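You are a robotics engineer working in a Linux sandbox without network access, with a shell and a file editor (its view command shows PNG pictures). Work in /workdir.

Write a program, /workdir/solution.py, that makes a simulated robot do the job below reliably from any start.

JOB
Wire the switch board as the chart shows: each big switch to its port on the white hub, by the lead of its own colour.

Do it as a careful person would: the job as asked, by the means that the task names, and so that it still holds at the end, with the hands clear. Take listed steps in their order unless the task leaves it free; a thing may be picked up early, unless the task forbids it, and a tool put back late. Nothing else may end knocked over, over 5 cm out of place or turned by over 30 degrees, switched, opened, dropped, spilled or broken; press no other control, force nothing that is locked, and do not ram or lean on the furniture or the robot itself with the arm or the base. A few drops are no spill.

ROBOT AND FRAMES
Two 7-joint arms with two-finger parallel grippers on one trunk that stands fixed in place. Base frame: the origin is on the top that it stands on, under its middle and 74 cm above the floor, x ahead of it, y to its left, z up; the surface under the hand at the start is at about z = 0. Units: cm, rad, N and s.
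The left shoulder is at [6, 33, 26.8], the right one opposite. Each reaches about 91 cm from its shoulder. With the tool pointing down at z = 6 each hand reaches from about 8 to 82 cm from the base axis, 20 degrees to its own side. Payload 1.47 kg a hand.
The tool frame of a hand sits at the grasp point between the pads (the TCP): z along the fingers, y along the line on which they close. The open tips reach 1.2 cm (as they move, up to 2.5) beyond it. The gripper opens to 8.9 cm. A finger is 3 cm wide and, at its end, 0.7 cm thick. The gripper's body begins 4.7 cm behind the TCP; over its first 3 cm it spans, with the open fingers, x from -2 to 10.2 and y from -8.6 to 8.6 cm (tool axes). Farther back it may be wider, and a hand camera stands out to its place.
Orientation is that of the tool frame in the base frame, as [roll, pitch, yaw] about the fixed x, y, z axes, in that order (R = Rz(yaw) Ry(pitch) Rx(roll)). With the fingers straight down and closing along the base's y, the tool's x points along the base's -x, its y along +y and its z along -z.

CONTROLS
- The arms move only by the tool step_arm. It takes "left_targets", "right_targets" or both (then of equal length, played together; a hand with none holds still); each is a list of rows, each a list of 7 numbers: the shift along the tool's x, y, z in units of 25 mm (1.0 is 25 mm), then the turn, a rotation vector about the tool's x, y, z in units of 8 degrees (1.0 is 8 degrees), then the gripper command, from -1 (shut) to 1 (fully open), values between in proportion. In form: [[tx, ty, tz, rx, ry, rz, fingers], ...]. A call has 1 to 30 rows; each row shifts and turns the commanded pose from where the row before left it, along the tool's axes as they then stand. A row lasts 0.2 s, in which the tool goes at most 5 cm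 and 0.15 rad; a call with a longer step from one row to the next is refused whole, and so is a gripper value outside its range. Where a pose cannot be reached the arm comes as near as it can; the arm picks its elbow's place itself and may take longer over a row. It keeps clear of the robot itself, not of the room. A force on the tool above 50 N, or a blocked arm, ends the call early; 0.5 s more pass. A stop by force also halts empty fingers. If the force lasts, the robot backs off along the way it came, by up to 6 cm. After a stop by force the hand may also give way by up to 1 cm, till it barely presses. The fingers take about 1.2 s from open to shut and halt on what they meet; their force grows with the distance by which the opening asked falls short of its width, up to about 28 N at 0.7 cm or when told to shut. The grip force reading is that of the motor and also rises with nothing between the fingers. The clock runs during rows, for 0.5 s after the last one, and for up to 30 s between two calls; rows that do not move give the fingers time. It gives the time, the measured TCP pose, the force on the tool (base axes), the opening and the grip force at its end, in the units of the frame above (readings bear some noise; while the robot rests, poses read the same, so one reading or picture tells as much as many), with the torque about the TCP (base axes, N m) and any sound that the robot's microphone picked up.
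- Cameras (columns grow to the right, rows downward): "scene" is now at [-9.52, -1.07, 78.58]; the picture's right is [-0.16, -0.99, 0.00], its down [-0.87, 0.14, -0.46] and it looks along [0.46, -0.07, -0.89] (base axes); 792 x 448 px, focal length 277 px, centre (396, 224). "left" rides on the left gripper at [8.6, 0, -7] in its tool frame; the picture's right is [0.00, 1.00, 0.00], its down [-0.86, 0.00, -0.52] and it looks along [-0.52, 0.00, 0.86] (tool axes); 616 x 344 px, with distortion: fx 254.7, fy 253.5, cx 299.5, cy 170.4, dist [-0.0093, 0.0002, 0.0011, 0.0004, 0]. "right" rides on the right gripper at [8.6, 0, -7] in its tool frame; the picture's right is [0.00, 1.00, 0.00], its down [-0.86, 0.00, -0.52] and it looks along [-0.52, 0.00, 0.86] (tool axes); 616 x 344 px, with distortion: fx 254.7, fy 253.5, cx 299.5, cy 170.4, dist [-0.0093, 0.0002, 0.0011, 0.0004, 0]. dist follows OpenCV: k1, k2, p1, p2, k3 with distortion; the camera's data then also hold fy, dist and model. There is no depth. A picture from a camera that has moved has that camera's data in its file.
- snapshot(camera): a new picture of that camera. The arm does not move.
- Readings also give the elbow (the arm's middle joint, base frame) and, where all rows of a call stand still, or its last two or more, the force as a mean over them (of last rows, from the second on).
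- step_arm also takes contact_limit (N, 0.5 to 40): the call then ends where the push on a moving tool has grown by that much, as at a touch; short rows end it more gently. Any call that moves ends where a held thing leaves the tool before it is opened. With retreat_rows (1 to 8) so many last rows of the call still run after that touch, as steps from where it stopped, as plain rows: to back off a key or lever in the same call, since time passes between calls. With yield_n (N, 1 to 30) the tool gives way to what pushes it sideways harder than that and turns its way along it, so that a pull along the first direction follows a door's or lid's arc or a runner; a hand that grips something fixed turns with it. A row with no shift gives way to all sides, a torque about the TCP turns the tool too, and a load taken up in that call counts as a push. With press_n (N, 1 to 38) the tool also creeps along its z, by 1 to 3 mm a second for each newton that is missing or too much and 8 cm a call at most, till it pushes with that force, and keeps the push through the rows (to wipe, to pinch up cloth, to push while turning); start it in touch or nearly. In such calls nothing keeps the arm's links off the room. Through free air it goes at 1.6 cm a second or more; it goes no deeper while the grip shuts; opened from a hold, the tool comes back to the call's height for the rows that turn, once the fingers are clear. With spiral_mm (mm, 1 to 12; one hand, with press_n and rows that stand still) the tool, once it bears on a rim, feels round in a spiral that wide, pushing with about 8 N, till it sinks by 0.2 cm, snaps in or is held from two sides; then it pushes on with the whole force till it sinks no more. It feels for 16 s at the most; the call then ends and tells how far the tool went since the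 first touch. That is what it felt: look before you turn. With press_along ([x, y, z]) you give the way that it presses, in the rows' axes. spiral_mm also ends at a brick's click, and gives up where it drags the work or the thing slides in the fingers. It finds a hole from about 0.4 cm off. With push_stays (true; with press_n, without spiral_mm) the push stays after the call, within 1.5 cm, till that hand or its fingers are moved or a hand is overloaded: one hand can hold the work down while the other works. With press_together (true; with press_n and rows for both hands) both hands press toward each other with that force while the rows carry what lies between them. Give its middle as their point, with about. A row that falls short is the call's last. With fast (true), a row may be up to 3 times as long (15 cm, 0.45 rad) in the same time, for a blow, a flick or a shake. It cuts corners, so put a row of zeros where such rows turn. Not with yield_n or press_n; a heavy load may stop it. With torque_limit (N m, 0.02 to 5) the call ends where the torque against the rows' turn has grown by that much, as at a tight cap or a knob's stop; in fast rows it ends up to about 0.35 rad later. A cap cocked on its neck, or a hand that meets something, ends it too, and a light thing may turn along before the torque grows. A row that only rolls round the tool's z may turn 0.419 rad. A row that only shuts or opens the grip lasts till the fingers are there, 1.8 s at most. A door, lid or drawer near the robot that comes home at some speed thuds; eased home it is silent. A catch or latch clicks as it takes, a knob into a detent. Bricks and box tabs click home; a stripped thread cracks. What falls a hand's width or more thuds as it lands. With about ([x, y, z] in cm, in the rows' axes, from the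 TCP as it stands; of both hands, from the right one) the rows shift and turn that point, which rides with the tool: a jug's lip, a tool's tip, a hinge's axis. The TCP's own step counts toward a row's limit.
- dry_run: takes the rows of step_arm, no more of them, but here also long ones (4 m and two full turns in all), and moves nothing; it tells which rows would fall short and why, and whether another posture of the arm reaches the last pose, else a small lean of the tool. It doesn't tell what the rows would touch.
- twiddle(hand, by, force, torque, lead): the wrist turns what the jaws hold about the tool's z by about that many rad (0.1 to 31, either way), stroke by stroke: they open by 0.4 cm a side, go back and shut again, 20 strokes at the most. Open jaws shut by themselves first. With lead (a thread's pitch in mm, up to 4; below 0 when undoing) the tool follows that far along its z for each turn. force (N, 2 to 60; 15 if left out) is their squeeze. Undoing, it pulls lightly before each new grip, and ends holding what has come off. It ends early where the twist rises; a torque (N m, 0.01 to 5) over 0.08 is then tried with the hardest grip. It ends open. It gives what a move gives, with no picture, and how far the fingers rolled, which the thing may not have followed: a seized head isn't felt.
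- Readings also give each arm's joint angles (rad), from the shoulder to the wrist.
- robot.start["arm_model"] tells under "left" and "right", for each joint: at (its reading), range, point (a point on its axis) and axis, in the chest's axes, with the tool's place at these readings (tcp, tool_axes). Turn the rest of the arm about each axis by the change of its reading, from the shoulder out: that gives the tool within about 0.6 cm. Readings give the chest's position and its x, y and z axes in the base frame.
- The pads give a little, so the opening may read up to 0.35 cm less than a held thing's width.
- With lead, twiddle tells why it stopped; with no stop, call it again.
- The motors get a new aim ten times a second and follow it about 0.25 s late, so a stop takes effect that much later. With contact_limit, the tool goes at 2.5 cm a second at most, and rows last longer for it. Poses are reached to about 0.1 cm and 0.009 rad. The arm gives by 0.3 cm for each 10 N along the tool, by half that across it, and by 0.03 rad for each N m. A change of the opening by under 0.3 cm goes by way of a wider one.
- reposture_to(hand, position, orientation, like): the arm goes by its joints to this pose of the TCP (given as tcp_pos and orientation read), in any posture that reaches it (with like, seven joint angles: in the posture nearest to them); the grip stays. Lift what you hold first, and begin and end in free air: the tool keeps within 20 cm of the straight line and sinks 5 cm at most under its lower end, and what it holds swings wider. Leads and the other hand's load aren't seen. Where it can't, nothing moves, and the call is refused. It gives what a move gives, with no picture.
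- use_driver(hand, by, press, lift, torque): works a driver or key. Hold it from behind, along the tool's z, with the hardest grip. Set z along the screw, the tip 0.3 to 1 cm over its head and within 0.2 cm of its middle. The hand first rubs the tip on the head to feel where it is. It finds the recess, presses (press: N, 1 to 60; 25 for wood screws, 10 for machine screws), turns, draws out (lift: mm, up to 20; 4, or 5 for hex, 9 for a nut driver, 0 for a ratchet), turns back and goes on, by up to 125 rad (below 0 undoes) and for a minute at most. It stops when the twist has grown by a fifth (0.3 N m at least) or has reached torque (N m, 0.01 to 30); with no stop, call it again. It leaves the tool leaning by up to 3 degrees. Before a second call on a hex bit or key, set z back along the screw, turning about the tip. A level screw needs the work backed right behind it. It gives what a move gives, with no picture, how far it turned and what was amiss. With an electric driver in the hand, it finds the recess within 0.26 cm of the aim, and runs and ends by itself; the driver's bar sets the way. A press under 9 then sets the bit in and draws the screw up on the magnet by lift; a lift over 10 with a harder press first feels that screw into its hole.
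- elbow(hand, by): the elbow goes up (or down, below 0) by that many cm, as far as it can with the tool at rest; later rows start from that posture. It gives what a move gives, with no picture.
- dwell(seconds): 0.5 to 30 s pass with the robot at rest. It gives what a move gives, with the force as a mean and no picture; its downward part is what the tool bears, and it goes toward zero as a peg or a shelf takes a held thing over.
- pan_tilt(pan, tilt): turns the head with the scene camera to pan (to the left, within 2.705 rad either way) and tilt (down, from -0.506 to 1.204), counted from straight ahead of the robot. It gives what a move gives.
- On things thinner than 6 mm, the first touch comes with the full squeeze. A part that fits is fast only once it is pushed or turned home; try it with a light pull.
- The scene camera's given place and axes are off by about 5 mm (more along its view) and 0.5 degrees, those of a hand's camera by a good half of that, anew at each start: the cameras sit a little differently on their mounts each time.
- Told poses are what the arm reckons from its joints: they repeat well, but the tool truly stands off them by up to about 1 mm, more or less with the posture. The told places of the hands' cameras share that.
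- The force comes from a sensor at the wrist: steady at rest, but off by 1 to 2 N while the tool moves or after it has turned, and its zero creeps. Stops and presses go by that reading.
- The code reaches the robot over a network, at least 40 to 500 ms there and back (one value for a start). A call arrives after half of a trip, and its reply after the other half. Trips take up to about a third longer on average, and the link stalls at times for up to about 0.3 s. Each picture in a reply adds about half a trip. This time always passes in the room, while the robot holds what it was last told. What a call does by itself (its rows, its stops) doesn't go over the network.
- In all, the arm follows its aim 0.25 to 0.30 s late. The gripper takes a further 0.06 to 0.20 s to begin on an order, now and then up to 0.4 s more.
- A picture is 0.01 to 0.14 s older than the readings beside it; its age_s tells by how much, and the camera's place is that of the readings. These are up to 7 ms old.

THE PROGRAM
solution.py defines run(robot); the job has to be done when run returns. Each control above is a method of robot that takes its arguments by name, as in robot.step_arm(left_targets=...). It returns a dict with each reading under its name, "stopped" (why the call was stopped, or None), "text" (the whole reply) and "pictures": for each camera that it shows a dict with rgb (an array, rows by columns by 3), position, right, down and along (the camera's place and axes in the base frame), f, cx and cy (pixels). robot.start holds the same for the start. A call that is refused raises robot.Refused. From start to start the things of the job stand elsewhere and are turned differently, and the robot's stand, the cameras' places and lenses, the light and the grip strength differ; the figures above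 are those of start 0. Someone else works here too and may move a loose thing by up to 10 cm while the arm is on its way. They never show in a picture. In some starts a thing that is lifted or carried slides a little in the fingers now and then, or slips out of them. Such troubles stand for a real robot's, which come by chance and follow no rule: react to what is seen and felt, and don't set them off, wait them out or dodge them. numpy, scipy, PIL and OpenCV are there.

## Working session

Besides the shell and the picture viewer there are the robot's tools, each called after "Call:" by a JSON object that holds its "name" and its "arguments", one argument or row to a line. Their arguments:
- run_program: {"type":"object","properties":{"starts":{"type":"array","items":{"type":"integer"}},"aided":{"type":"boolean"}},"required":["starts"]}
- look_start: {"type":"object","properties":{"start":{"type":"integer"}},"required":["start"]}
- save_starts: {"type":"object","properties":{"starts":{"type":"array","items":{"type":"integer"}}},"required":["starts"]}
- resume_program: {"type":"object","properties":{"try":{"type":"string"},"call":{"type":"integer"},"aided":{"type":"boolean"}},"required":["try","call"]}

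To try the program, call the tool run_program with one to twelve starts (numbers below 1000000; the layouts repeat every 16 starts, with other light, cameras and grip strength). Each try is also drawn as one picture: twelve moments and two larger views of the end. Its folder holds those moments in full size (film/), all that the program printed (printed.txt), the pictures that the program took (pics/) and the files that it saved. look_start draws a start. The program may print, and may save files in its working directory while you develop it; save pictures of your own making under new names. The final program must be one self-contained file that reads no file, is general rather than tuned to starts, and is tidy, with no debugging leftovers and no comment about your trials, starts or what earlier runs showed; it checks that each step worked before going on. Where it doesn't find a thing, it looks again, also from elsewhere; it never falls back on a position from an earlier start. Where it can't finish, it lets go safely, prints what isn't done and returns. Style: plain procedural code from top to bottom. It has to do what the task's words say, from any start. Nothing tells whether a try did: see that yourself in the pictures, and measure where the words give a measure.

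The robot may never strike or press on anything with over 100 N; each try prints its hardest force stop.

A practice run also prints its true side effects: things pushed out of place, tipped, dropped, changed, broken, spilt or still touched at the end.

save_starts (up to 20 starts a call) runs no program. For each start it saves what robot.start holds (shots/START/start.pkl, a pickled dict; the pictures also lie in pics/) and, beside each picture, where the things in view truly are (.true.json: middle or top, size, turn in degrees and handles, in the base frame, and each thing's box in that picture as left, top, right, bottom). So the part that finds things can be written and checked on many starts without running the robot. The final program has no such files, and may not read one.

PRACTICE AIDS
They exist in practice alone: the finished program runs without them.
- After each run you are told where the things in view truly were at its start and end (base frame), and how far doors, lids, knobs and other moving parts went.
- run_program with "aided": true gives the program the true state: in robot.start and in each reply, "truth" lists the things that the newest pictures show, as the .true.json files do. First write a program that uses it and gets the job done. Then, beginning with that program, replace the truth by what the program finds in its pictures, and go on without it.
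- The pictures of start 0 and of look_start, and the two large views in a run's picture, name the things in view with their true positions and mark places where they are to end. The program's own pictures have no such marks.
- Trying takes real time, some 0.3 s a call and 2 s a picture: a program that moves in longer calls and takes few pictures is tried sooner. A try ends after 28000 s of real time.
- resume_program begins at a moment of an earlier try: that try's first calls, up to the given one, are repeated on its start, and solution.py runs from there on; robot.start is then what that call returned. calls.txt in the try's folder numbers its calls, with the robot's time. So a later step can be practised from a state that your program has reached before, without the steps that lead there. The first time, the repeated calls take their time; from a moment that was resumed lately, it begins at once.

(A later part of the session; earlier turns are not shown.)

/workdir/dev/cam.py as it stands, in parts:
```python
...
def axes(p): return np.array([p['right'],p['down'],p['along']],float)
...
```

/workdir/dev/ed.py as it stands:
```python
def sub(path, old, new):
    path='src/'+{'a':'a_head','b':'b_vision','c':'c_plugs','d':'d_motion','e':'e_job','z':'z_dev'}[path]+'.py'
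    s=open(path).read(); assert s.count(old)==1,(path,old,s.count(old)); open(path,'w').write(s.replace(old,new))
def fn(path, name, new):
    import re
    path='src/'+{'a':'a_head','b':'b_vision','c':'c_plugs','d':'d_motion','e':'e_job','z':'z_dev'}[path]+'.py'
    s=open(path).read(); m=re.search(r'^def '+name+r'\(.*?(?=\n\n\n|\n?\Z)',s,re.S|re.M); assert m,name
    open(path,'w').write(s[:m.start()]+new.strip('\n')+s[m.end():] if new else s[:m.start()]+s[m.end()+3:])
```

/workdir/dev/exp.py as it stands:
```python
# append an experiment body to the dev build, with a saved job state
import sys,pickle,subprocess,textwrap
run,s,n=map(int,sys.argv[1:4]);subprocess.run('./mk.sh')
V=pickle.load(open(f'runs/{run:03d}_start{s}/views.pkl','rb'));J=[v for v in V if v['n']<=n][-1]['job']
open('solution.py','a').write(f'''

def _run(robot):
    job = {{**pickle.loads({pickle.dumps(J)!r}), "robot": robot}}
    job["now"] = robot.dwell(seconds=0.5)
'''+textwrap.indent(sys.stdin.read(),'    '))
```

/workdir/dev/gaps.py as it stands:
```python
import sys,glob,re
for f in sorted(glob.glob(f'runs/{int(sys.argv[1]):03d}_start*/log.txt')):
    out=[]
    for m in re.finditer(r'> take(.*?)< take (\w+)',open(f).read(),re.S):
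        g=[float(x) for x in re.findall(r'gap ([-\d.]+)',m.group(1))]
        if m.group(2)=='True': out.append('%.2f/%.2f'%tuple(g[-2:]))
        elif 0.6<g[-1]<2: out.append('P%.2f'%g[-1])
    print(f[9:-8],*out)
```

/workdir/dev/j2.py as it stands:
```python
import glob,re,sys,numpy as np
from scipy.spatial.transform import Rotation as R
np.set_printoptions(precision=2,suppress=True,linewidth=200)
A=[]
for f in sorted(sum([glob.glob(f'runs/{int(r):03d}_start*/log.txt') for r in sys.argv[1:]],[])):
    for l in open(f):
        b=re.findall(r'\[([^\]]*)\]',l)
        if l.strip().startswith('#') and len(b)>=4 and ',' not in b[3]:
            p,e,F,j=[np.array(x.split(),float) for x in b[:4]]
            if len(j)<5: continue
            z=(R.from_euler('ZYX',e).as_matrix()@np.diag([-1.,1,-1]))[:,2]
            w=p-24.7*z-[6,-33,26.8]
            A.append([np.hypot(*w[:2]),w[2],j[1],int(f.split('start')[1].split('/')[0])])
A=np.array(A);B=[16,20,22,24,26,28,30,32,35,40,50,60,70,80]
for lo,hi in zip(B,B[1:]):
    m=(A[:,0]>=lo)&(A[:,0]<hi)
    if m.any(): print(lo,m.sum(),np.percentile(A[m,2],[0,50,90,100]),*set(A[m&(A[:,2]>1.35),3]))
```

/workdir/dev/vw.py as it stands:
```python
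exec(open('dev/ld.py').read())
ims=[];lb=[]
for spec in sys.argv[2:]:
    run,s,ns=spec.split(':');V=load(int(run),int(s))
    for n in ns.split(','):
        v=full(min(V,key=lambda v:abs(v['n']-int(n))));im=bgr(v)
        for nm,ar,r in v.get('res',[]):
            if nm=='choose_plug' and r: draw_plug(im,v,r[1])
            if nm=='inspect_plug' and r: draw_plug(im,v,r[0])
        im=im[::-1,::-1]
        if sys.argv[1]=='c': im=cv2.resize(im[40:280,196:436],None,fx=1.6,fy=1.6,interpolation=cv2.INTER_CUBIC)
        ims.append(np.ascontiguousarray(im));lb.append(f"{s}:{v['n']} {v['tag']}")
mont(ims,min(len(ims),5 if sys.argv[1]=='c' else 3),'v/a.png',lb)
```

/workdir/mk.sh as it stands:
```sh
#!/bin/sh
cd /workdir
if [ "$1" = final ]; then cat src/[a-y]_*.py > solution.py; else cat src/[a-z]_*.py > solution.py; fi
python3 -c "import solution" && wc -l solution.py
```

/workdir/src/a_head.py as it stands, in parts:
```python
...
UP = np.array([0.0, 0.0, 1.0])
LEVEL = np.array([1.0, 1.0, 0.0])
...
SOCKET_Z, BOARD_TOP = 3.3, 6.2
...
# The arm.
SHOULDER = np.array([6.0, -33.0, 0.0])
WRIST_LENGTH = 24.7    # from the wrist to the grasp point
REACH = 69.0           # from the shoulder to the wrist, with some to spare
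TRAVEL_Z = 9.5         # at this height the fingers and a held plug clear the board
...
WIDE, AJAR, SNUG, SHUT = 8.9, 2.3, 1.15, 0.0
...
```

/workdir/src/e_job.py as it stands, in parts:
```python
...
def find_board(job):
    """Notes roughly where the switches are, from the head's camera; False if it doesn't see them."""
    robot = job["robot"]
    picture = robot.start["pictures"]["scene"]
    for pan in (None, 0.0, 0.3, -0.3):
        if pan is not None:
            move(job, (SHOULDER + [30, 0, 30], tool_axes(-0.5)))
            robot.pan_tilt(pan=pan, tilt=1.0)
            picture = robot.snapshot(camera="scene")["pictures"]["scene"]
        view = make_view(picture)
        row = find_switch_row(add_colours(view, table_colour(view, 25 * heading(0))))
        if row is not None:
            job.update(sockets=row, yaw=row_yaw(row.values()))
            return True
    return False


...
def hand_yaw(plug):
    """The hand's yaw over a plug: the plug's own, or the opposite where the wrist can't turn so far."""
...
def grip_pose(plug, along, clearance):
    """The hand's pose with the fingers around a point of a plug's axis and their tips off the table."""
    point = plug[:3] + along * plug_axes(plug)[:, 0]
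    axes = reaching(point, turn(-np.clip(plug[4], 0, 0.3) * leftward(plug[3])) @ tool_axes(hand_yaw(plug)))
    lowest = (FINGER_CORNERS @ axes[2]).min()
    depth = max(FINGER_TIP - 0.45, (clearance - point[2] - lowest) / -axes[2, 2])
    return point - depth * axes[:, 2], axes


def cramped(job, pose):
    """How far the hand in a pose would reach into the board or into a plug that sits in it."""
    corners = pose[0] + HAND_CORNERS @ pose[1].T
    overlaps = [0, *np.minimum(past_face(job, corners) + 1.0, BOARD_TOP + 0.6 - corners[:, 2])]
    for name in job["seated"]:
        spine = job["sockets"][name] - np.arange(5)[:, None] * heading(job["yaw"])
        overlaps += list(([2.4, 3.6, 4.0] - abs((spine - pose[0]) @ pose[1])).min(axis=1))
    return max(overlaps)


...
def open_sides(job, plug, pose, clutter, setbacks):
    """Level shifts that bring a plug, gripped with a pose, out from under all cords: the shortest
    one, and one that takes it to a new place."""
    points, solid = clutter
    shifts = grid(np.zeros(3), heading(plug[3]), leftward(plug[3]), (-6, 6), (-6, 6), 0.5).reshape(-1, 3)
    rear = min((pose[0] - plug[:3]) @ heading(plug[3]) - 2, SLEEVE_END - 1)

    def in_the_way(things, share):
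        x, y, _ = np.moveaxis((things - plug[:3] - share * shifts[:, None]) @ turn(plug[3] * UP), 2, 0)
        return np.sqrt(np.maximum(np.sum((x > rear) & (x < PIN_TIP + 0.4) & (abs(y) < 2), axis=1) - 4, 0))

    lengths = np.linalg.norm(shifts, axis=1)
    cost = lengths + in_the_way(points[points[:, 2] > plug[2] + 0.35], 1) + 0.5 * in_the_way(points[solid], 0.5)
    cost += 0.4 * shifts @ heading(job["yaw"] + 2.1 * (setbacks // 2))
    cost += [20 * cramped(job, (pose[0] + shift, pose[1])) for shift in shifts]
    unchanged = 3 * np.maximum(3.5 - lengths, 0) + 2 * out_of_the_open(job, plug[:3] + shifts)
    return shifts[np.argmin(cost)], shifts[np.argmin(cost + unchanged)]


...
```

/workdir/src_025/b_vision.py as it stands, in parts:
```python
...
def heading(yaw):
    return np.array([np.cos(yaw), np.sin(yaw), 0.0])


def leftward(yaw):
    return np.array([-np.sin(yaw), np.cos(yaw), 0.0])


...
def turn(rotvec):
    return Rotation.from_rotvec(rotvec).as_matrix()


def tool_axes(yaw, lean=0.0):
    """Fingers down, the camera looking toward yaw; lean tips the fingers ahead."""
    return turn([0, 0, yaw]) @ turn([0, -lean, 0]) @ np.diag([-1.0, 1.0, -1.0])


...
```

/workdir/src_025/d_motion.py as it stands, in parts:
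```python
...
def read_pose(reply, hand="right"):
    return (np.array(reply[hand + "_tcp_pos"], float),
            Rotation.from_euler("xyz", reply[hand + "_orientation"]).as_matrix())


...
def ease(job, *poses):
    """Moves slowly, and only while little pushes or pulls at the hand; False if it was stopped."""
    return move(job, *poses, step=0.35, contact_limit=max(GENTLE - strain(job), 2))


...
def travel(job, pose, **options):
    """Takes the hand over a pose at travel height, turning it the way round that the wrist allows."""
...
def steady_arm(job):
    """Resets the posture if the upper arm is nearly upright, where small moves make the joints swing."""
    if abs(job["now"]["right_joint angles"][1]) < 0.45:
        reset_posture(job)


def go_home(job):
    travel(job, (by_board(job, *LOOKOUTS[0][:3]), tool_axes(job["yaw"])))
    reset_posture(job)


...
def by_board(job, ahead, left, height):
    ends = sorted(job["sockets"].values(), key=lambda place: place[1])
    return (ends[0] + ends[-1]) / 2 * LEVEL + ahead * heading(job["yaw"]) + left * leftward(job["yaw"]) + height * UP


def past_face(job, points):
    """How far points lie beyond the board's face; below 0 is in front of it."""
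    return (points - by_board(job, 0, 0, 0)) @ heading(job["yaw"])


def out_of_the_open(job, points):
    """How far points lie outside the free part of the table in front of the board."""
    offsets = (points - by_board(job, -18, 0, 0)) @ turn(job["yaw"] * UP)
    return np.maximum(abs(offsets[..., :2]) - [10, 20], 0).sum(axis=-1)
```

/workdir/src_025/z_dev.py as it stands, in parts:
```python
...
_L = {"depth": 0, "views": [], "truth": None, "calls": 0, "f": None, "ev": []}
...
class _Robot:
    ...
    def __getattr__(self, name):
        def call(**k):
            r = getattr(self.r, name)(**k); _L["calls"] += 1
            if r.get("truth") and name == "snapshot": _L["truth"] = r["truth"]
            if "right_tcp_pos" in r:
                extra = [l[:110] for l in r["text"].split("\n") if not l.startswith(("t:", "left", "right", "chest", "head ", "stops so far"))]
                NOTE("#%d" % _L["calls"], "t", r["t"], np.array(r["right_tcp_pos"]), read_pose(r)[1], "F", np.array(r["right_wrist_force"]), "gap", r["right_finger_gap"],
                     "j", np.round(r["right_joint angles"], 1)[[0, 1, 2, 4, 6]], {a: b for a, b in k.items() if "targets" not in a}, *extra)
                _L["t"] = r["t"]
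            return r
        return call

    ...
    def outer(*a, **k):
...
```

```bash
cd /workdir; python3 - <<'E'
exec(open('dev/ed.py').read())
fn('d','reaching','''def wrist_span(place, axes):
    return np.linalg.norm(place - WRIST_LENGTH * axes[..., 2] - SHOULDER, axis=-1)


def reaching(place, axes, hinge=None):
    """The tool's axes at a place, tipped about a hinge just so far that the arm is neither stretched nor folded."""
    if hinge is None:
        hinge = np.cross(place - SHOULDER, UP)
    angles = np.linspace(-0.7, 0.7, 71)
    tipped = turn(np.outer(angles, hinge) / np.linalg.norm(hinge)) @ axes
    spans = wrist_span(place, tipped)
    return tipped[np.argmin(abs(spans - np.clip(spans, FOLDED, STRETCHED)) + 14 * abs(angles))]
''')
sub('a','SHOULDER = np.array([6.0, -33.0, 0.0])','SHOULDER = np.array([6.0, -33.0, 26.8])')
sub('a','REACH = 69.0           # from the shoulder to the wrist, with some to spare','FOLDED, STRETCHED = 28.0, 69.0    # limits from the shoulder to the wrist, with some to spare')
sub('e','SHOULDER + [30, 0, 30]','SHOULDER + [30, 0, 3]')
fn('d','out_of_the_open','''def out_of_the_open(job, points):
    """How far points lie outside the free part of the table, in front of the board and away from the arm's foot."""
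    offsets = (points - by_board(job, -18, 0, 0)) @ turn(job["yaw"] * UP)
    by_foot = np.maximum(FOLDED + 1 - np.linalg.norm((points - SHOULDER) * LEVEL, axis=-1), 0)
    return np.maximum(abs(offsets[..., :2]) - [10, 20], 0).sum(axis=-1) + 2 * by_foot
''')
sub('e','''    """How far the hand in a pose would reach into the board or into a plug that sits in it."""
''','''    """How far the hand in a pose would reach into the board or a plug that sits in it, or fold the arm up."""
''')
sub('e','''    overlaps = [0, *np.minimum(past_face(job, corners) + 1.0, BOARD_TOP + 0.6 - corners[:, 2])]
''','''    overlaps = [0, FOLDED - 2.5 - wrist_span(*pose)]
    overlaps += list(np.minimum(past_face(job, corners) + 1.0, BOARD_TOP + 0.6 - corners[:, 2]))
''')
E
grep -n "REACH\|SHOULDER" src/[a-e]*.py | cut -c1-170
python3 dev/exp.py 31 101 15 <<'E'
job["gap"]=AJAR
for x,y,yaw in [(25.2,-21.9,-0.25),(19.3,-20,-1.43),(19,-15,0.2),(18,-10,0.2),(24,-27,0.8),(22,-24,2.5),(22,-24,-2.5),(30,-30,0),(15,-12,-0.5)]:
    plug=np.array([x,y,0.6,yaw,0,0]); out=[]
    go_home(job)
    p=plug[:3]*LEVEL+TRAVEL_Z*UP; hy=hand_yaw(plug)
    for pl,lean in [(p+5*heading(hy)+l*leftward(hy)+UP,-0.35) for l in (-8,8)]+[(p,0)]:
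        travel(job,(pl,reaching(pl,tool_axes(hy,lean)))); out.append("%.1f/%.1f"%(np.linalg.norm(read_pose(job["now"])[0]-pl),job["now"]["right_joint angles"][1]))
    pose=grip_pose(plug,-0.6,1.4)
    travel(job,pose); steady_arm(job); ok=ease(job,pose)
    print(x,y,yaw,*out,ok,"%.2f/%.1f"%(np.linalg.norm(read_pose(job["now"])[0]-pose[0]),job["now"]["right_joint angles"][1]),"press" in job["now"]["text"])
E
```

```text
src/a_head.py:50:SHOULDER = np.array([6.0, -33.0, 26.8])
src/d_motion.py:67:    return np.linalg.norm(place - WRIST_LENGTH * axes[..., 2] - SHOULDER, axis=-1)
src/d_motion.py:73:        hinge = np.cross(place - SHOULDER, UP)
src/d_motion.py:155:    by_foot = np.maximum(FOLDED + 1 - np.linalg.norm((points - SHOULDER) * LEVEL, axis=-1), 0)
src/e_job.py:17:            move(job, (SHOULDER + [30, 0, 3], tool_axes(-0.5)))
src/e_job.py:165:    outward = plug[:3] - SHOULDER
1297 solution.py
```

Call:
{"name": "resume_program", "arguments": {
  "try": "031_start101",
  "call": 15
}}

```text
start 101: the program ran to its end; ended at 185 s after 64 calls; force stops 0; side effects: none; picture: runs/032_start101/film.png
truly, at the start (base frame, cm): yellow lead middle [17.2, 20.8, 0.3]; yellow plug middle [28.0, 26.6, 0.6], turned 105.0 degrees; yellow plug middle [29.4, 21.2, 0.6], turned 105.0 degrees; red lead middle [19.8, 5.0, 0.3]; red plug middle [29.6, 12.5, 0.6], turned 113.0 degrees; red plug middle [31.8, 7.5, 0.6], turned 113.0 degrees; orange lead middle [22.3, -0.3, 0.3]; orange plug middle [34.4, 2.1, 0.6], turned 97.0 degrees; orange plug middle [34.1, -3.1, 0.6], turned 88.0 degrees; green lead middle [20.1, -9.8, 0.3]; green plug middle [31.8, -6.2, 0.6], turned 94.0 degrees; green plug middle [32.3, -11.7, 0.6], turned 94.0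 degrees; blue lead middle [14.5, -16.5, 0.3]; blue plug middle [26.8, -16.6, 0.6], turned 75.0 degrees; blue plug middle [25.4, -21.9, 0.6], turned 76.0 degrees; switch board middle [45.1, -0.4, 3.1], turned -91.0 degrees
truly, at the end (base frame, cm): yellow lead middle [17.2, 20.8, 0.3]; yellow plug middle [28.0, 26.6, 0.6], turned 105.0 degrees; yellow plug middle [29.4, 21.2, 0.6], turned 105.0 degrees; red lead middle [19.8, 5.0, 0.3]; red plug middle [29.6, 12.5, 0.6], turned 113.0 degrees; red plug middle [31.8, 7.5, 0.6], turned 113.0 degrees; orange lead middle [22.3, -0.3, 0.3]; orange plug middle [34.4, 2.1, 0.6], turned 97.0 degrees; orange plug middle [34.1, -3.1, 0.6], turned 88.0 degrees; green lead middle [20.1, -9.8, 0.3]; green plug middle [31.8, -6.2, 0.6], turned 94.0 degrees; green plug middle [32.3, -11.7, 0.6], turned 94.0 degrees; blue lead middle [14.5, -16.5, 0.3]; blue plug middle [26.8, -16.6, 0.6], turned 75.0 degrees; blue plug middle [25.4, -21.9, 0.6], turned 76.0 degrees; shaft sleeve middle [21.2, -36.5, 2.5], turned 90.0 degrees
25.2 -21.9 -0.25 0.1/1.2 0.1/1.0 0.2/1.1 True 0.15/0.9 False
19.3 -20 -1.43 0.7/1.0 0.1/1.0 0.1/0.7 True 0.04/0.4 False
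19 -15 0.2 0.1/1.1 0.1/0.9 0.1/0.9 True 0.10/0.8 False
18 -10 0.2 0.1/1.0 0.1/0.8 0.1/0.8 True 0.07/0.6 False
24 -27 0.8 0.1/1.0 0.1/1.0 0.1/0.6 True 0.08/0.3 False
22 -24 2.5 0.0/1.3 0.1/1.1 0.2/1.0 True 0.04/0.8 False
22 -24 -2.5 0.1/0.8 0.1/1.0 0.1/0.6 True 0.06/0.4 False
30 -30 0 0.1/1.2 0.1/1.1 0.1/1.3 True 0.11/1.2 False
15 -12 -0.5 0.1/0.9 0.1/0.8 0.1/0.7 True 0.15/0.4 False
 t 185.1 cpu 0
```

```bash
cd /workdir; python3 - <<'E'
exec(open('dev/ed.py').read())
sub('z','''                _L["t"] = r["t"]
''','''                _L["t"] = r["t"]
                if "leant" in r["text"]: _L["ev"].append("!L")
''')
E
./mk.sh; cp -r src src_033
```

```text
1298 solution.py
```

Call:
{"name": "run_program", "arguments": {
  "starts": [101,113,114,118,125,126,112,121],
  "aided": true
}}

```text
start 101: the program ran to its end; ended at 1219 s after 554 calls; force stops 0; side effects: none; picture: runs/033_start101/film.png
truly, at the start (base frame, cm): yellow lead middle [17.2, 20.8, 0.3]; yellow plug middle [28.0, 26.6, 0.6], turned 105.0 degrees; yellow plug middle [29.4, 21.2, 0.6], turned 105.0 degrees; red lead middle [19.8, 5.0, 0.3]; red plug middle [29.6, 12.5, 0.6], turned 113.0 degrees; red plug middle [31.8, 7.5, 0.6], turned 113.0 degrees; orange lead middle [22.3, -0.3, 0.3]; orange plug middle [34.4, 2.1, 0.6], turned 97.0 degrees; orange plug middle [34.1, -3.1, 0.6], turned 88.0 degrees; green lead middle [20.1, -9.8, 0.3]; green plug middle [31.8, -6.2, 0.6], turned 94.0 degrees; green plug middle [32.3, -11.7, 0.6], turned 94.0 degrees; blue lead middle [14.5, -16.5, 0.3]; blue plug middle [26.8, -16.6, 0.6], turned 75.0 degrees; blue plug middle [25.4, -21.9, 0.6], turned 76.0 degrees; switch board middle [45.1, -0.4, 3.1], turned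 -91.0 degrees
truly, at the end (base frame, cm): yellow lead middle [30.0, 5.6, 1.5]; yellow plug middle [40.4, 17.2, 3.3], turned 89.0 degrees; yellow plug middle [40.0, -6.3, 3.3], turned 89.0 degrees; red lead middle [33.7, 8.1, 2.2]; red plug middle [40.1, -0.3, 3.3], turned 15.0 degrees; red plug middle [40.5, 24.2, 3.3], turned 90.0 degrees; orange lead middle [29.8, -12.3, 1.6]; orange plug middle [40.0, -3.3, 3.3], turned 88.0 degrees; orange plug middle [39.7, -24.8, 3.3], turned 89.0 degrees; green lead middle [29.3, 0.4, 1.2]; green plug middle [40.3, 10.2, 3.3], turned 89.0 degrees; green plug middle [39.9, -9.3, 3.3], turned 89.0 degrees; blue lead middle [29.6, -8.3, 1.7]; blue plug middle [40.1, 2.7, 3.3], turned 90.0 degrees; blue plug middle [39.8, -17.3, 3.3], turned 89.0 degrees; switch board middle [45.2, -0.4, 3.1], turned -91.0 degrees
OOGGrrBBrYY~rr~rRrrr~rR t 1219.0 cpu 81

start 113: the program ran to its end; ended at 806 s after 464 calls; force stops 0; side effects: none; picture: runs/033_start113/film.png
truly, at the start (base frame, cm): yellow lead middle [11.1, 19.3, 0.3]; yellow plug middle [23.5, 23.7, 0.6], turned 106.0 degrees; yellow plug middle [22.2, 18.4, 0.6], turned 109.0 degrees; red lead middle [18.1, 12.9, 0.3]; red plug middle [29.9, 14.5, 0.6], turned 86.0 degrees; red plug middle [30.1, 9.2, 0.6], turned 87.0 degrees; orange lead middle [17.1, -2.0, 0.3]; orange plug middle [28.1, 3.4, 0.6], turned 103.0 degrees; orange plug middle [29.3, -1.9, 0.6], turned 103.0 degrees; green lead middle [18.6, -11.1, 0.6]; green plug middle [30.2, -9.2, 0.6], turned 92.0 degrees; green plug middle [30.4, -14.7, 0.6], turned 92.0 degrees; blue lead middle [6.8, -14.9, 0.3]; blue plug middle [18.0, -9.9, 0.6], turned 102.0 degrees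; blue plug middle [19.1, -15.3, 0.6], turned 101.0 degrees; wiring chart middle [53.9, 1.0, 14.0], turned -90.0 degrees
truly, at the end (base frame, cm): yellow lead middle [26.8, 7.2, 1.9]; yellow plug middle [35.9, 18.5, 3.3], turned 90.0 degrees; yellow plug middle [35.9, -5.0, 3.3], turned 89.0 degrees; red lead middle [26.1, 13.3, 1.2]; red plug middle [35.9, 25.5, 3.3], turned 90.0 degrees; red plug middle [35.9, 1.0, 3.3], turned 90.0 degrees; orange lead middle [26.9, -9.3, 2.0]; orange plug middle [35.9, -2.0, 3.3], turned 90.0 degrees; orange plug middle [35.9, -23.5, 3.3], turned 90.0 degrees; green lead middle [28.0, -2.0, 2.2]; green plug middle [35.9, 11.5, 3.3], turned 90.0 degrees; green plug middle [35.9, -8.0, 3.3], turned 90.0 degrees; blue lead middle [25.1, -6.4, 1.6]; blue plug middle [35.9, 4.0, 3.3], turned 90.0 degrees; blue plug middle [35.9, -16.0, 3.3], turned 90.0 degrees; switch board middle [41.0, 1.0, 3.1], turned -90.0 degrees
OOGGbbRrRBBYY t 805.8 cpu 52

start 114: the program ran to its end; ended at 594 s after 347 calls; force stops 0; side effects: none; picture: runs/033_start114/film.png
truly, at the start (base frame, cm): yellow lead middle [18.8, 17.3, 0.4]; yellow plug middle [27.8, 25.0, 0.6], turned 116.0 degrees; yellow plug middle [30.8, 21.0, 0.6], turned 117.0 degrees; red lead middle [20.3, 13.8, 0.3]; red plug middle [32.7, 15.3, 0.6], turned 86.0 degrees; red plug middle [31.6, 9.9, 0.6], turned 85.0 degrees; orange lead middle [20.5, 0.9, 0.3]; orange plug middle [31.7, 6.2, 0.6], turned 105.0 degrees; orange plug middle [32.5, 0.9, 0.6], turned 97.0 degrees; green lead middle [22.4, -8.0, 0.3]; green plug middle [34.2, -4.4, 0.6], turned 94.0 degrees; green plug middle [34.3, -9.8, 0.6], turned 88.0 degrees; blue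 lead middle [16.4, -22.6, 0.3]; blue plug middle [28.2, -19.0, 0.6], turned 95.0 degrees; blue plug middle [28.6, -24.4, 0.6], turned 95.0 degrees; wiring chart middle [59.0, -1.0, 14.0], turned -92.0 degrees
truly, at the end (base frame, cm): yellow lead middle [29.9, 10.6, 1.8]; yellow plug middle [39.8, 21.7, 3.3], turned 91.0 degrees; yellow plug middle [39.9, -1.8, 3.3], turned 90.0 degrees; red lead middle [30.1, 15.1, 1.7]; red plug middle [39.8, 28.7, 3.3], turned 91.0 degrees; red plug middle [39.9, 4.2, 3.3], turned 91.0 degrees; orange lead middle [30.8, -6.2, 1.7]; orange plug middle [39.9, 1.2, 3.3], turned 90.0 degrees; orange plug middle [40.0, -20.3, 3.3], turned 90.0 degrees; green lead middle [30.3, 2.6, 1.6]; green plug middle [39.8, 14.7, 3.3], turned 91.0 degrees; green plug middle [39.9, -4.8, 3.3], turned 91.0 degrees; blue lead middle [29.1, -2.5, 1.7]; blue plug middle [39.9, 7.2, 3.3], turned 91.0 degrees; blue plug middle [40.0, -12.8, 3.3], turned 90.0 degrees; switch board middle [45.0, 4.3, 3.1], turned -90.0 degrees
OOGGRRYYBB t 593.8 cpu 34

start 118: the program ran to its end; ended at 1486 s after 705 calls; force stops 0; side effects: none; picture: runs/033_start118/film.png
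truly, at the start (base frame, cm): yellow lead middle [26.1, 26.6, 0.3]; yellow plug middle [35.3, 33.7, 0.6], turned 117.0 degrees; yellow plug middle [36.6, 32.8, 0.6], turned 129.0 degrees; red lead middle [20.4, 15.2, 0.5]; red plug middle [30.5, 21.0, 0.6], turned -64.0 degrees; red plug middle [32.3, 15.2, 0.6], turned -88.0 degrees; orange lead middle [27.0, 10.5, 0.3]; orange plug middle [39.3, 13.0, 0.6], turned 84.0 degrees; orange plug middle [38.3, 7.1, 0.6], turned 95.0 degrees; green lead middle [25.5, 2.0, 0.3]; green plug middle [37.5, 0.1, 0.6], turned 63.0 degrees; green plug middle [35.8, -5.0, 0.6], turned 67.0 degrees; blue lead middle [23.9, -16.1, 0.3]; blue plug middle [34.8, -10.3, 0.6], turned 105.0 degrees; blue plug middle [36.2, -15.6, 0.6], turned 105.0 degrees; switch board middle [49.9, 12.4, 3.1], turned -91.0 degrees
truly, at the end (base frame, cm): yellow lead middle [35.7, 18.1, 1.5]; yellow plug middle [45.0, 29.9, 3.3], turned 89.0 degrees; yellow plug middle [44.7, 6.5, 3.3], turned 89.0 degrees; red lead middle [37.0, 22.7, 2.0]; red plug middle [45.1, 36.9, 3.3], turned -91.0 degrees; red plug middle [44.8, 12.4, 3.3], turned 90.0 degrees; orange lead middle [36.8, 2.1, 2.0]; orange plug middle [44.8, 9.4, 3.3], turned 91.0 degrees; orange plug middle [44.5, -12.0, 3.3], turned 89.0 degrees; green lead middle [35.5, 13.8, 1.4]; green plug middle [44.9, 23.0, 3.3], turned 89.0 degrees; green plug middle [44.7, 3.5, 3.3], turned 89.0 degrees; blue lead middle [33.9, 6.0, 1.5]; blue plug middle [44.9, 15.4, 3.3], turned 89.0 degrees; blue plug middle [44.6, -4.5, 3.3], turned 89.0 degrees; switch board middle [49.9, 12.4, 3.1], turned -91.0 degrees
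OOrrG~ggGrrBByyYyy~yyYRrrR t 1485.8 cpu 111

start 125: the program ran to its end; ended at 991 s after 587 calls; force stops 0; side effects: none; picture: runs/033_start125/film.png
truly, at the start (base frame, cm): yellow lead middle [24.9, 17.6, 0.3]; yellow plug middle [35.0, 24.5, 0.6], turned 111.0 degrees; yellow plug middle [37.0, 19.4, 0.6], turned 111.0 degrees; red lead middle [18.1, 8.5, 0.3]; red plug middle [29.8, 12.7, 0.6], turned 98.0 degrees; red plug middle [30.0, 7.6, 0.6], turned 99.0 degrees; orange lead middle [21.6, 3.9, 0.3]; orange plug middle [34.5, 3.7, 0.6], turned 86.0 degrees; orange plug middle [32.2, -0.6, 0.6], turned 76.0 degrees; green lead middle [23.3, -4.8, 0.3]; green plug middle [35.1, -8.5, 0.6], turned 59.0 degrees; green plug middle [32.1, -13.2, 0.6], turned 58.0 degrees; blue lead middle [20.4, -19.7, 0.3]; blue plug middle [32.6, -21.1, 0.6], turned 71.0 degrees; blue plug middle [30.7, -26.3, 0.6], turned 71.0 degrees; switch board middle [46.0, 1.0, 3.1], turned -90.0 degrees
truly, at the end (base frame, cm): yellow lead middle [30.8, 7.3, 1.8]; yellow plug middle [40.9, 18.5, 3.3], turned 90.0 degrees; yellow plug middle [40.9, -5.0, 3.3], turned 90.0 degrees; red lead middle [32.0, 10.5, 1.8]; red plug middle [40.9, 25.5, 3.3], turned 90.0 degrees; red plug middle [40.9, 1.0, 3.3], turned 91.0 degrees; orange lead middle [32.1, -9.8, 2.0]; orange plug middle [40.8, -2.0, 3.3], turned 90.0 degrees; orange plug middle [40.9, -23.5, 3.3], turned 89.0 degrees; green lead middle [31.1, 2.6, 1.4]; green plug middle [40.9, 11.5, 3.3], turned 90.0 degrees; green plug middle [40.9, -8.0, 3.3], turned 90.0 degrees; blue lead middle [30.0, -6.1, 1.7]; blue plug middle [40.9, 4.0, 3.3], turned 90.0 degrees; blue plug middle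 [40.9, -16.0, 3.3], turned 90.0 degrees; switch board middle [46.0, 1.0, 3.1], turned -90.0 degrees
OOrG~gGrRrr~rrr~rRBBYY t 991.4 cpu 77

start 126: the program ran to its end; ended at 616 s after 354 calls; force stops 0; side effects: none; picture: runs/033_start126/film.png
truly, at the start (base frame, cm): yellow lead middle [24.8, 23.5, 0.3]; yellow plug middle [36.2, 28.0, 0.6], turned 99.0 degrees; yellow plug middle [37.1, 22.6, 0.6], turned 99.0 degrees; red lead middle [19.6, 7.9, 0.3]; red plug middle [30.5, 13.5, 0.6], turned 104.0 degrees; red plug middle [31.9, 8.2, 0.6], turned 104.0 degrees; orange lead middle [22.2, -3.3, 0.3]; orange plug middle [33.0, 2.6, 0.6], turned 106.0 degrees; orange plug middle [34.5, -2.7, 0.6], turned 106.0 degrees; green lead middle [25.1, -13.2, 0.3]; green plug middle [35.4, -8.0, 0.6], turned 95.0 degrees; green plug middle [37.9, -13.1, 0.6], turned 103.0 degrees; blue lead middle [16.0, -15.7, 0.3]; blue plug middle [27.8, -11.8, 0.6], turned 99.0 degrees; blue plug middle [28.1, -17.1, 0.6], turned 97.0 degrees; switch board middle [46.0, 1.0, 3.1], turned -90.0 degrees
truly, at the end (base frame, cm): yellow lead middle [30.6, 6.9, 1.6]; yellow plug middle [40.9, 18.5, 3.3], turned 90.0 degrees; yellow plug middle [40.9, -5.0, 3.3], turned 90.0 degrees; red lead middle [32.3, 12.1, 1.6]; red plug middle [40.9, 25.5, 3.3], turned 90.0 degrees; red plug middle [40.9, 1.0, 3.3], turned 90.0 degrees; orange lead middle [30.5, -11.2, 1.6]; orange plug middle [40.9, -2.0, 3.3], turned 90.0 degrees; orange plug middle [40.9, -23.5, 3.3], turned 89.0 degrees; green lead middle [30.2, 1.1, 1.4]; green plug middle [40.9, 11.5, 3.3], turned 90.0 degrees; green plug middle [40.9, -8.0, 3.3], turned 90.0 degrees; blue lead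 middle [30.4, -7.5, 1.8]; blue plug middle [40.9, 4.0, 3.3], turned 91.0 degrees; blue plug middle [40.9, -16.0, 3.3], turned 90.0 degrees; switch board middle [46.0, 1.0, 3.1], turned -90.0 degrees
OOGGBBRRYyY t 615.9 cpu 37

start 112: the program ran to its end; ended at 766 s after 416 calls; force stops 0; side effects: none; picture: runs/033_start112/film.png
truly, at the start (base frame, cm): yellow lead middle [24.0, 17.6, 0.3]; yellow plug middle [34.1, 25.5, 0.6], turned 121.0 degrees; yellow plug middle [35.3, 20.1, 0.6], turned 119.0 degrees; red lead middle [24.5, 10.5, 0.4]; red plug middle [37.2, 12.8, 0.6], turned 93.0 degrees; red plug middle [35.6, 8.0, 0.6], turned 95.0 degrees; orange lead middle [28.7, 3.3, 0.3]; orange plug middle [40.5, 2.1, 0.6], turned 70.0 degrees; orange plug middle [39.5, -3.2, 0.6], turned 68.0 degrees; green lead middle [27.2, -13.6, 0.4]; green plug middle [38.8, -10.2, 0.6], turned 97.0 degrees; green plug middle [39.4, -15.5, 0.6], turned 91.0 degrees; blue lead middle [29.2, -20.0, 0.3]; blue plug middle [41.4, -19.5, 0.6], turned 82.0 degrees; blue plug middle [40.5, -24.9, 0.6], turned 79.0 degrees; switch board middle [50.8, -0.1, 3.1], turned -89.0 degrees
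truly, at the end (base frame, cm): yellow lead middle [37.2, 6.6, 2.6]; yellow plug middle [45.5, 17.4, 3.3], turned 91.0 degrees; yellow plug middle [45.7, -6.1, 3.3], turned 90.0 degrees; red lead middle [38.7, 9.4, 2.4]; red plug middle [45.4, 24.4, 3.3], turned 91.0 degrees; red plug middle [45.6, -0.1, 3.3], turned 91.0 degrees; orange lead middle [37.7, -9.6, 1.7]; orange plug middle [45.7, -3.1, 3.3], turned 90.0 degrees; orange plug middle [45.9, -24.6, 3.3], turned 90.0 degrees; green lead middle [36.0, -1.5, 1.6]; green plug middle [45.5, 10.4, 3.3], turned 91.0 degrees; green plug middle [45.7, -9.1, 3.3], turned 91.0 degrees; blue lead middle [34.9, -7.3, 1.5]; blue plug middle [45.6, 2.9, 3.3], turned 91.0 degrees; blue plug middle [45.8, -17.1, 3.3], turned 90.0 degrees; switch board middle [50.8, -0.1, 3.1], turned -89.0 degrees
OOrGGrRRBByYY t 765.8 cpu 48

start 121: the program ran to its end; ended at 800 s after 433 calls; force stops 0; side effects: none; picture: runs/033_start121/film.png
truly, at the start (base frame, cm): yellow lead middle [21.0, 14.3, 0.3]; yellow plug middle [32.7, 18.1, 0.6], turned 95.0 degrees; yellow plug middle [33.1, 12.6, 0.6], turned 95.0 degrees; red lead middle [30.2, 18.2, 0.3]; red plug middle [42.5, 19.2, 0.6], turned 81.0 degrees; red plug middle [41.6, 13.7, 0.6], turned 81.0 degrees; orange lead middle [27.1, 1.7, 0.3]; orange plug middle [39.2, 4.0, 0.6], turned 88.0 degrees; orange plug middle [39.0, -1.5, 0.6], turned 88.0 degrees; green lead middle [25.9, -16.7, 0.3]; green plug middle [36.0, -9.6, 0.6], turned 112.0 degrees; green plug middle [38.0, -14.7, 0.6], turned 112.0 degrees; blue lead middle [30.5, -30.8, 0.7]; blue plug middle [40.3, -24.2, 0.6], turned 116.0 degrees; blue plug middle [42.7,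 -29.2, 0.6], turned 116.0 degrees; ball top middle [39.6, -36.5, 2.7], turned 90.0 degrees
truly, at the end (base frame, cm): yellow lead middle [35.6, 6.5, 1.5]; yellow plug middle [45.9, 18.5, 3.3], turned 90.0 degrees; yellow plug middle [45.9, -5.0, 3.3], turned 90.0 degrees; red lead middle [35.8, 13.3, 1.6]; red plug middle [45.9, 25.5, 3.3], turned 90.0 degrees; red plug middle [45.9, 1.0, 3.3], turned 90.0 degrees; orange lead middle [35.3, -12.4, 1.4]; orange plug middle [45.9, -2.0, 3.3], turned 90.0 degrees; orange plug middle [45.9, -23.5, 3.3], turned 90.0 degrees; green lead middle [35.1, 1.3, 1.4]; green plug middle [45.9, 11.5, 3.3], turned 90.0 degrees; green plug middle [45.9, -8.0, 3.3], turned 90.0 degrees; blue lead middle [34.9, -5.6, 1.8]; blue plug middle [45.9, 4.0, 3.3], turned 90.0 degrees; blue plug middle [45.9, -16.0, 3.3], turned 90.0 degrees; switch board middle [51.0, 1.0, 3.1], turned -90.0 degrees
OOG~gGYYrRrRBbB t 799.6 cpu 49
```

```bash
cd /workdir; python3 dev/gaps.py 33 | sed -E 's/ 1\.(19|2[012])\/1\.(19|2[012])/ ./g'; python3 dev/j2.py 33 | head -5; python3 dev/why.py 33 101 125 118 | grep " F " | cut -c1-190
```

```text
start101 . . . . . 1.29/1.29 1.63/1.63 . . P1.43 1.12/0.24 . . 0.88/0.82 .
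start112 . . . . . . . . . .
start113 . . . . 1.29/1.29 P1.32 . . . . . . .
start114 . . . . . . . . 1.24/1.24 1.24/1.24
start118 . . . 1.08/0.28 . . . . 1.27/1.25 1.25/1.27 1.12/0.69 1.16/0.32 1.12/0.76 . . 1.12/0.20 1.25/1.25
start121 . . . 1.11/0.27 . . . . . . . . . .
start125 . . . 1.12/0.31 . 1.12/0.24 . 1.19/0.24 1.12/0.24 . . . . .
start126 . . . . . . . . . 1.19/0.28 .
24 5 [0.9 1.1 1.4 1.4] 101.0
26 48 [0.6 1.  1.1 1.3]
28 92 [0.5 0.8 1.  1.3]
30 86 [0.2 0.8 1.  1. ]
32 168 [-0.5  0.7  0.9  1.2]
101 #130 red > 1 F | insp [27.93 8.57 0.73 1.06 0.06 0.02] al-2.00 d([-2.86 1.04], [-3.6 -0.26]) #140 take STOP   take!
101 #150 red > 1 F | insp [27.95 8.58 0.6 1.06 0. 0. ] al-2.00 d([-2.86 1.02], [-3.59 -0.29]) #160 take STOP   take!
101 #233 red > red F | insp [28.78 11.41 0.73 1.02 0.05 0.08] al0.50 d([ 0.22 -2.49], [-0.57 -3.77])
101 #315 red > 1 F | insp None PULL
101 #333 red > 1 F | insp [26.16 6.13 0.79 1.1 0.06 0.12] al-0.60 d([-2.46 -0.44], [-2.89 3.14]) take!
101 #352 red > 1 F | insp [26.07 6.22 0.78 1.11 0.07 0.01] alNone PULL
101 #412 red > 1 F | insp [24.03 -6.19 0.6 2.61 0. 0. ] al-0.60 d([-3.32 -2.69], [-4.82 1.67]) #422 take STOP   take!
101 #430 red > 1 F | insp [24.14 -5.93 0.75 2.67 -0.04 -0.05] al-0.60 d([-2.94 -2.42], [-2.49 -2.65]) #446  STOP   #447 insert STOP   #448  STOP   #449  STOP  
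101 #456 red > 1 F | insp [23.2 -7.77 0.6 2.92 0. 0. ] al-0.60 d([ 2.44 -0.54], [ 3.31 -1.25])
101 #480 red > 1 F | insp None PULL
125 #79 red > 1 F | insp [36.03 -0.95 1.29 0.62 -0.22 -0.05] al-2.00 d([-1.57 1.34], [-3.49 0.58]) take!
125 #143 green > 4 F | insp [ 40.24 -20. 0.6 -1.09 0. 0. ] alNone #156 take STOP   PULL
125 #203 red > 1 F | insp [37.35 0.9 0.6 0.61 0. 0. ] al-4.00 d([-0.29 0.41], [-3.48 0.6])
125 #261 red > 1 F | insp [37.08 -1.14 0.74 0.29 -0.15 0.02] al-2.00 d([-0.91 1.29], [-3.11 1.68]) #271 take STOP   take!
125 #280 red > 1 F | insp [38.08 -3.29 0.8 -0.04 -0.16 -0.06] al-3.00 d([-3.87 3.17], [-4.37 3.19]) take!
125 #303 red > 1 F | insp [39.03 -4.73 0.93 -0.03 -0.31 0.07] alNone #317 take STOP   PULL
125 #331 red > 1 F | insp [34.82 -2.54 0.97 0.09 -0.19 0.26] al-0.60 d([-0.18 1.99], [-0.81 3.44]) #341 take STOP   take!
125 #352 red > 1 F | insp [35.37 -3.49 0.79 0.07 -0.1 -0.09] al-0.60 d([-1.16 2.43], [-1.23 3.43]) #363 take STOP   take!
125 #376 red > 1 F | insp [36.7 -4.48 0.98 -0.02 -0.18 0.26] alNone PULL
118 #91 red > 1 F | insp [37.69 10.6 0.6 0.77 0. 0. ] al-0.60 d([-0.69 1.42], [-3.54 0.05]) #101 take STOP   take!
118 #114 red > 1 F | insp [38.46 9.57 0.6 0.55 0. 0. ] al-0.60 d([-1.48 1.44], [-3.44 0.81]) #124 take STOP   take!
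118 #168 green > 4 F | insp [43.27 -8.55 0.6 -1.09 0. 0. ] alNone PULL
118 #199 green > 4 F | insp [34.3 -6.4 0.6 -1.11 0. 0. ] al-0.60 d([-3.35 -1.12], [-3.58 -0.68]) #209 take STOP   take!
118 #258 red > red F | insp [29.91 19.36 0.6 1.34 0. 0. ] al-0.60 d([-1.46 0.35], [ 2.47 -4.7]) spiral push_home!
118 #302 red > 1 F | insp [39.6 9.03 0.76 0.37 -0.06 -0.05] al-0.60 d([-0.72 1.87], [-3.52 0.78]) #312 take STOP   take!
118 #394 yellow > 3 F | insp [36.22 33.18 0.6 0.02 0. 0. ] al1.50 d([-1.57 3.47], [ 0.08 -4.]) #404 take STOP   take!
118 #413 yellow > 3 F | insp [36.02 33.24 0.88 0.06 0.21 0.34] al-3.00 d([-1.15 2.43], [-2.65 2.34])
118 #464 yellow > 3 F | insp [40.34 32.29 0.6 0.77 0. 0. ] al-3.00 d([-1.4 0.73], [-3.54 0.05]) #474 take STOP   take!
118 #481 yellow > 3 F | insp [40.82 31.81 0.6 0.96 0. 0. ] al-3.00 d([0. 0.], [-3.48 -0.62]) #492  STOP  
118 #499 yellow > 3 F | insp [40.8 31.9 0.6 1.05 0. 0. ] alNone PULL
118 #526 yellow > 3 F | insp [40.58 25.35 0.6 0.52 0. 0. ] al-3.00 d([-0.25 0.43], [-3.28 -1.31])
118 #613 red > 1 F | insp [41.06 8.96 0.6 0.24 0. 0. ] al-3.00 d([-4.37 -7.27], [-4.37 -7.27]) #623 take STOP   take!
118 #630 red > 1 F | insp [41.54 9.58 0.75 0.21 -0.03 -0.27] al-4.00 d([-4.86 -3.59], [-4.86 -3.59]) #644  STOP  
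```

```bash
cd /workdir; grep "look.*check_socket" runs/033_start101/log.txt | tail -6 | head -1; python3 dev/vw.py f 33:118:96,119,307 33:125:266,336,357 33:101:135,320,543
```

```text
 look 542 check_socket
```

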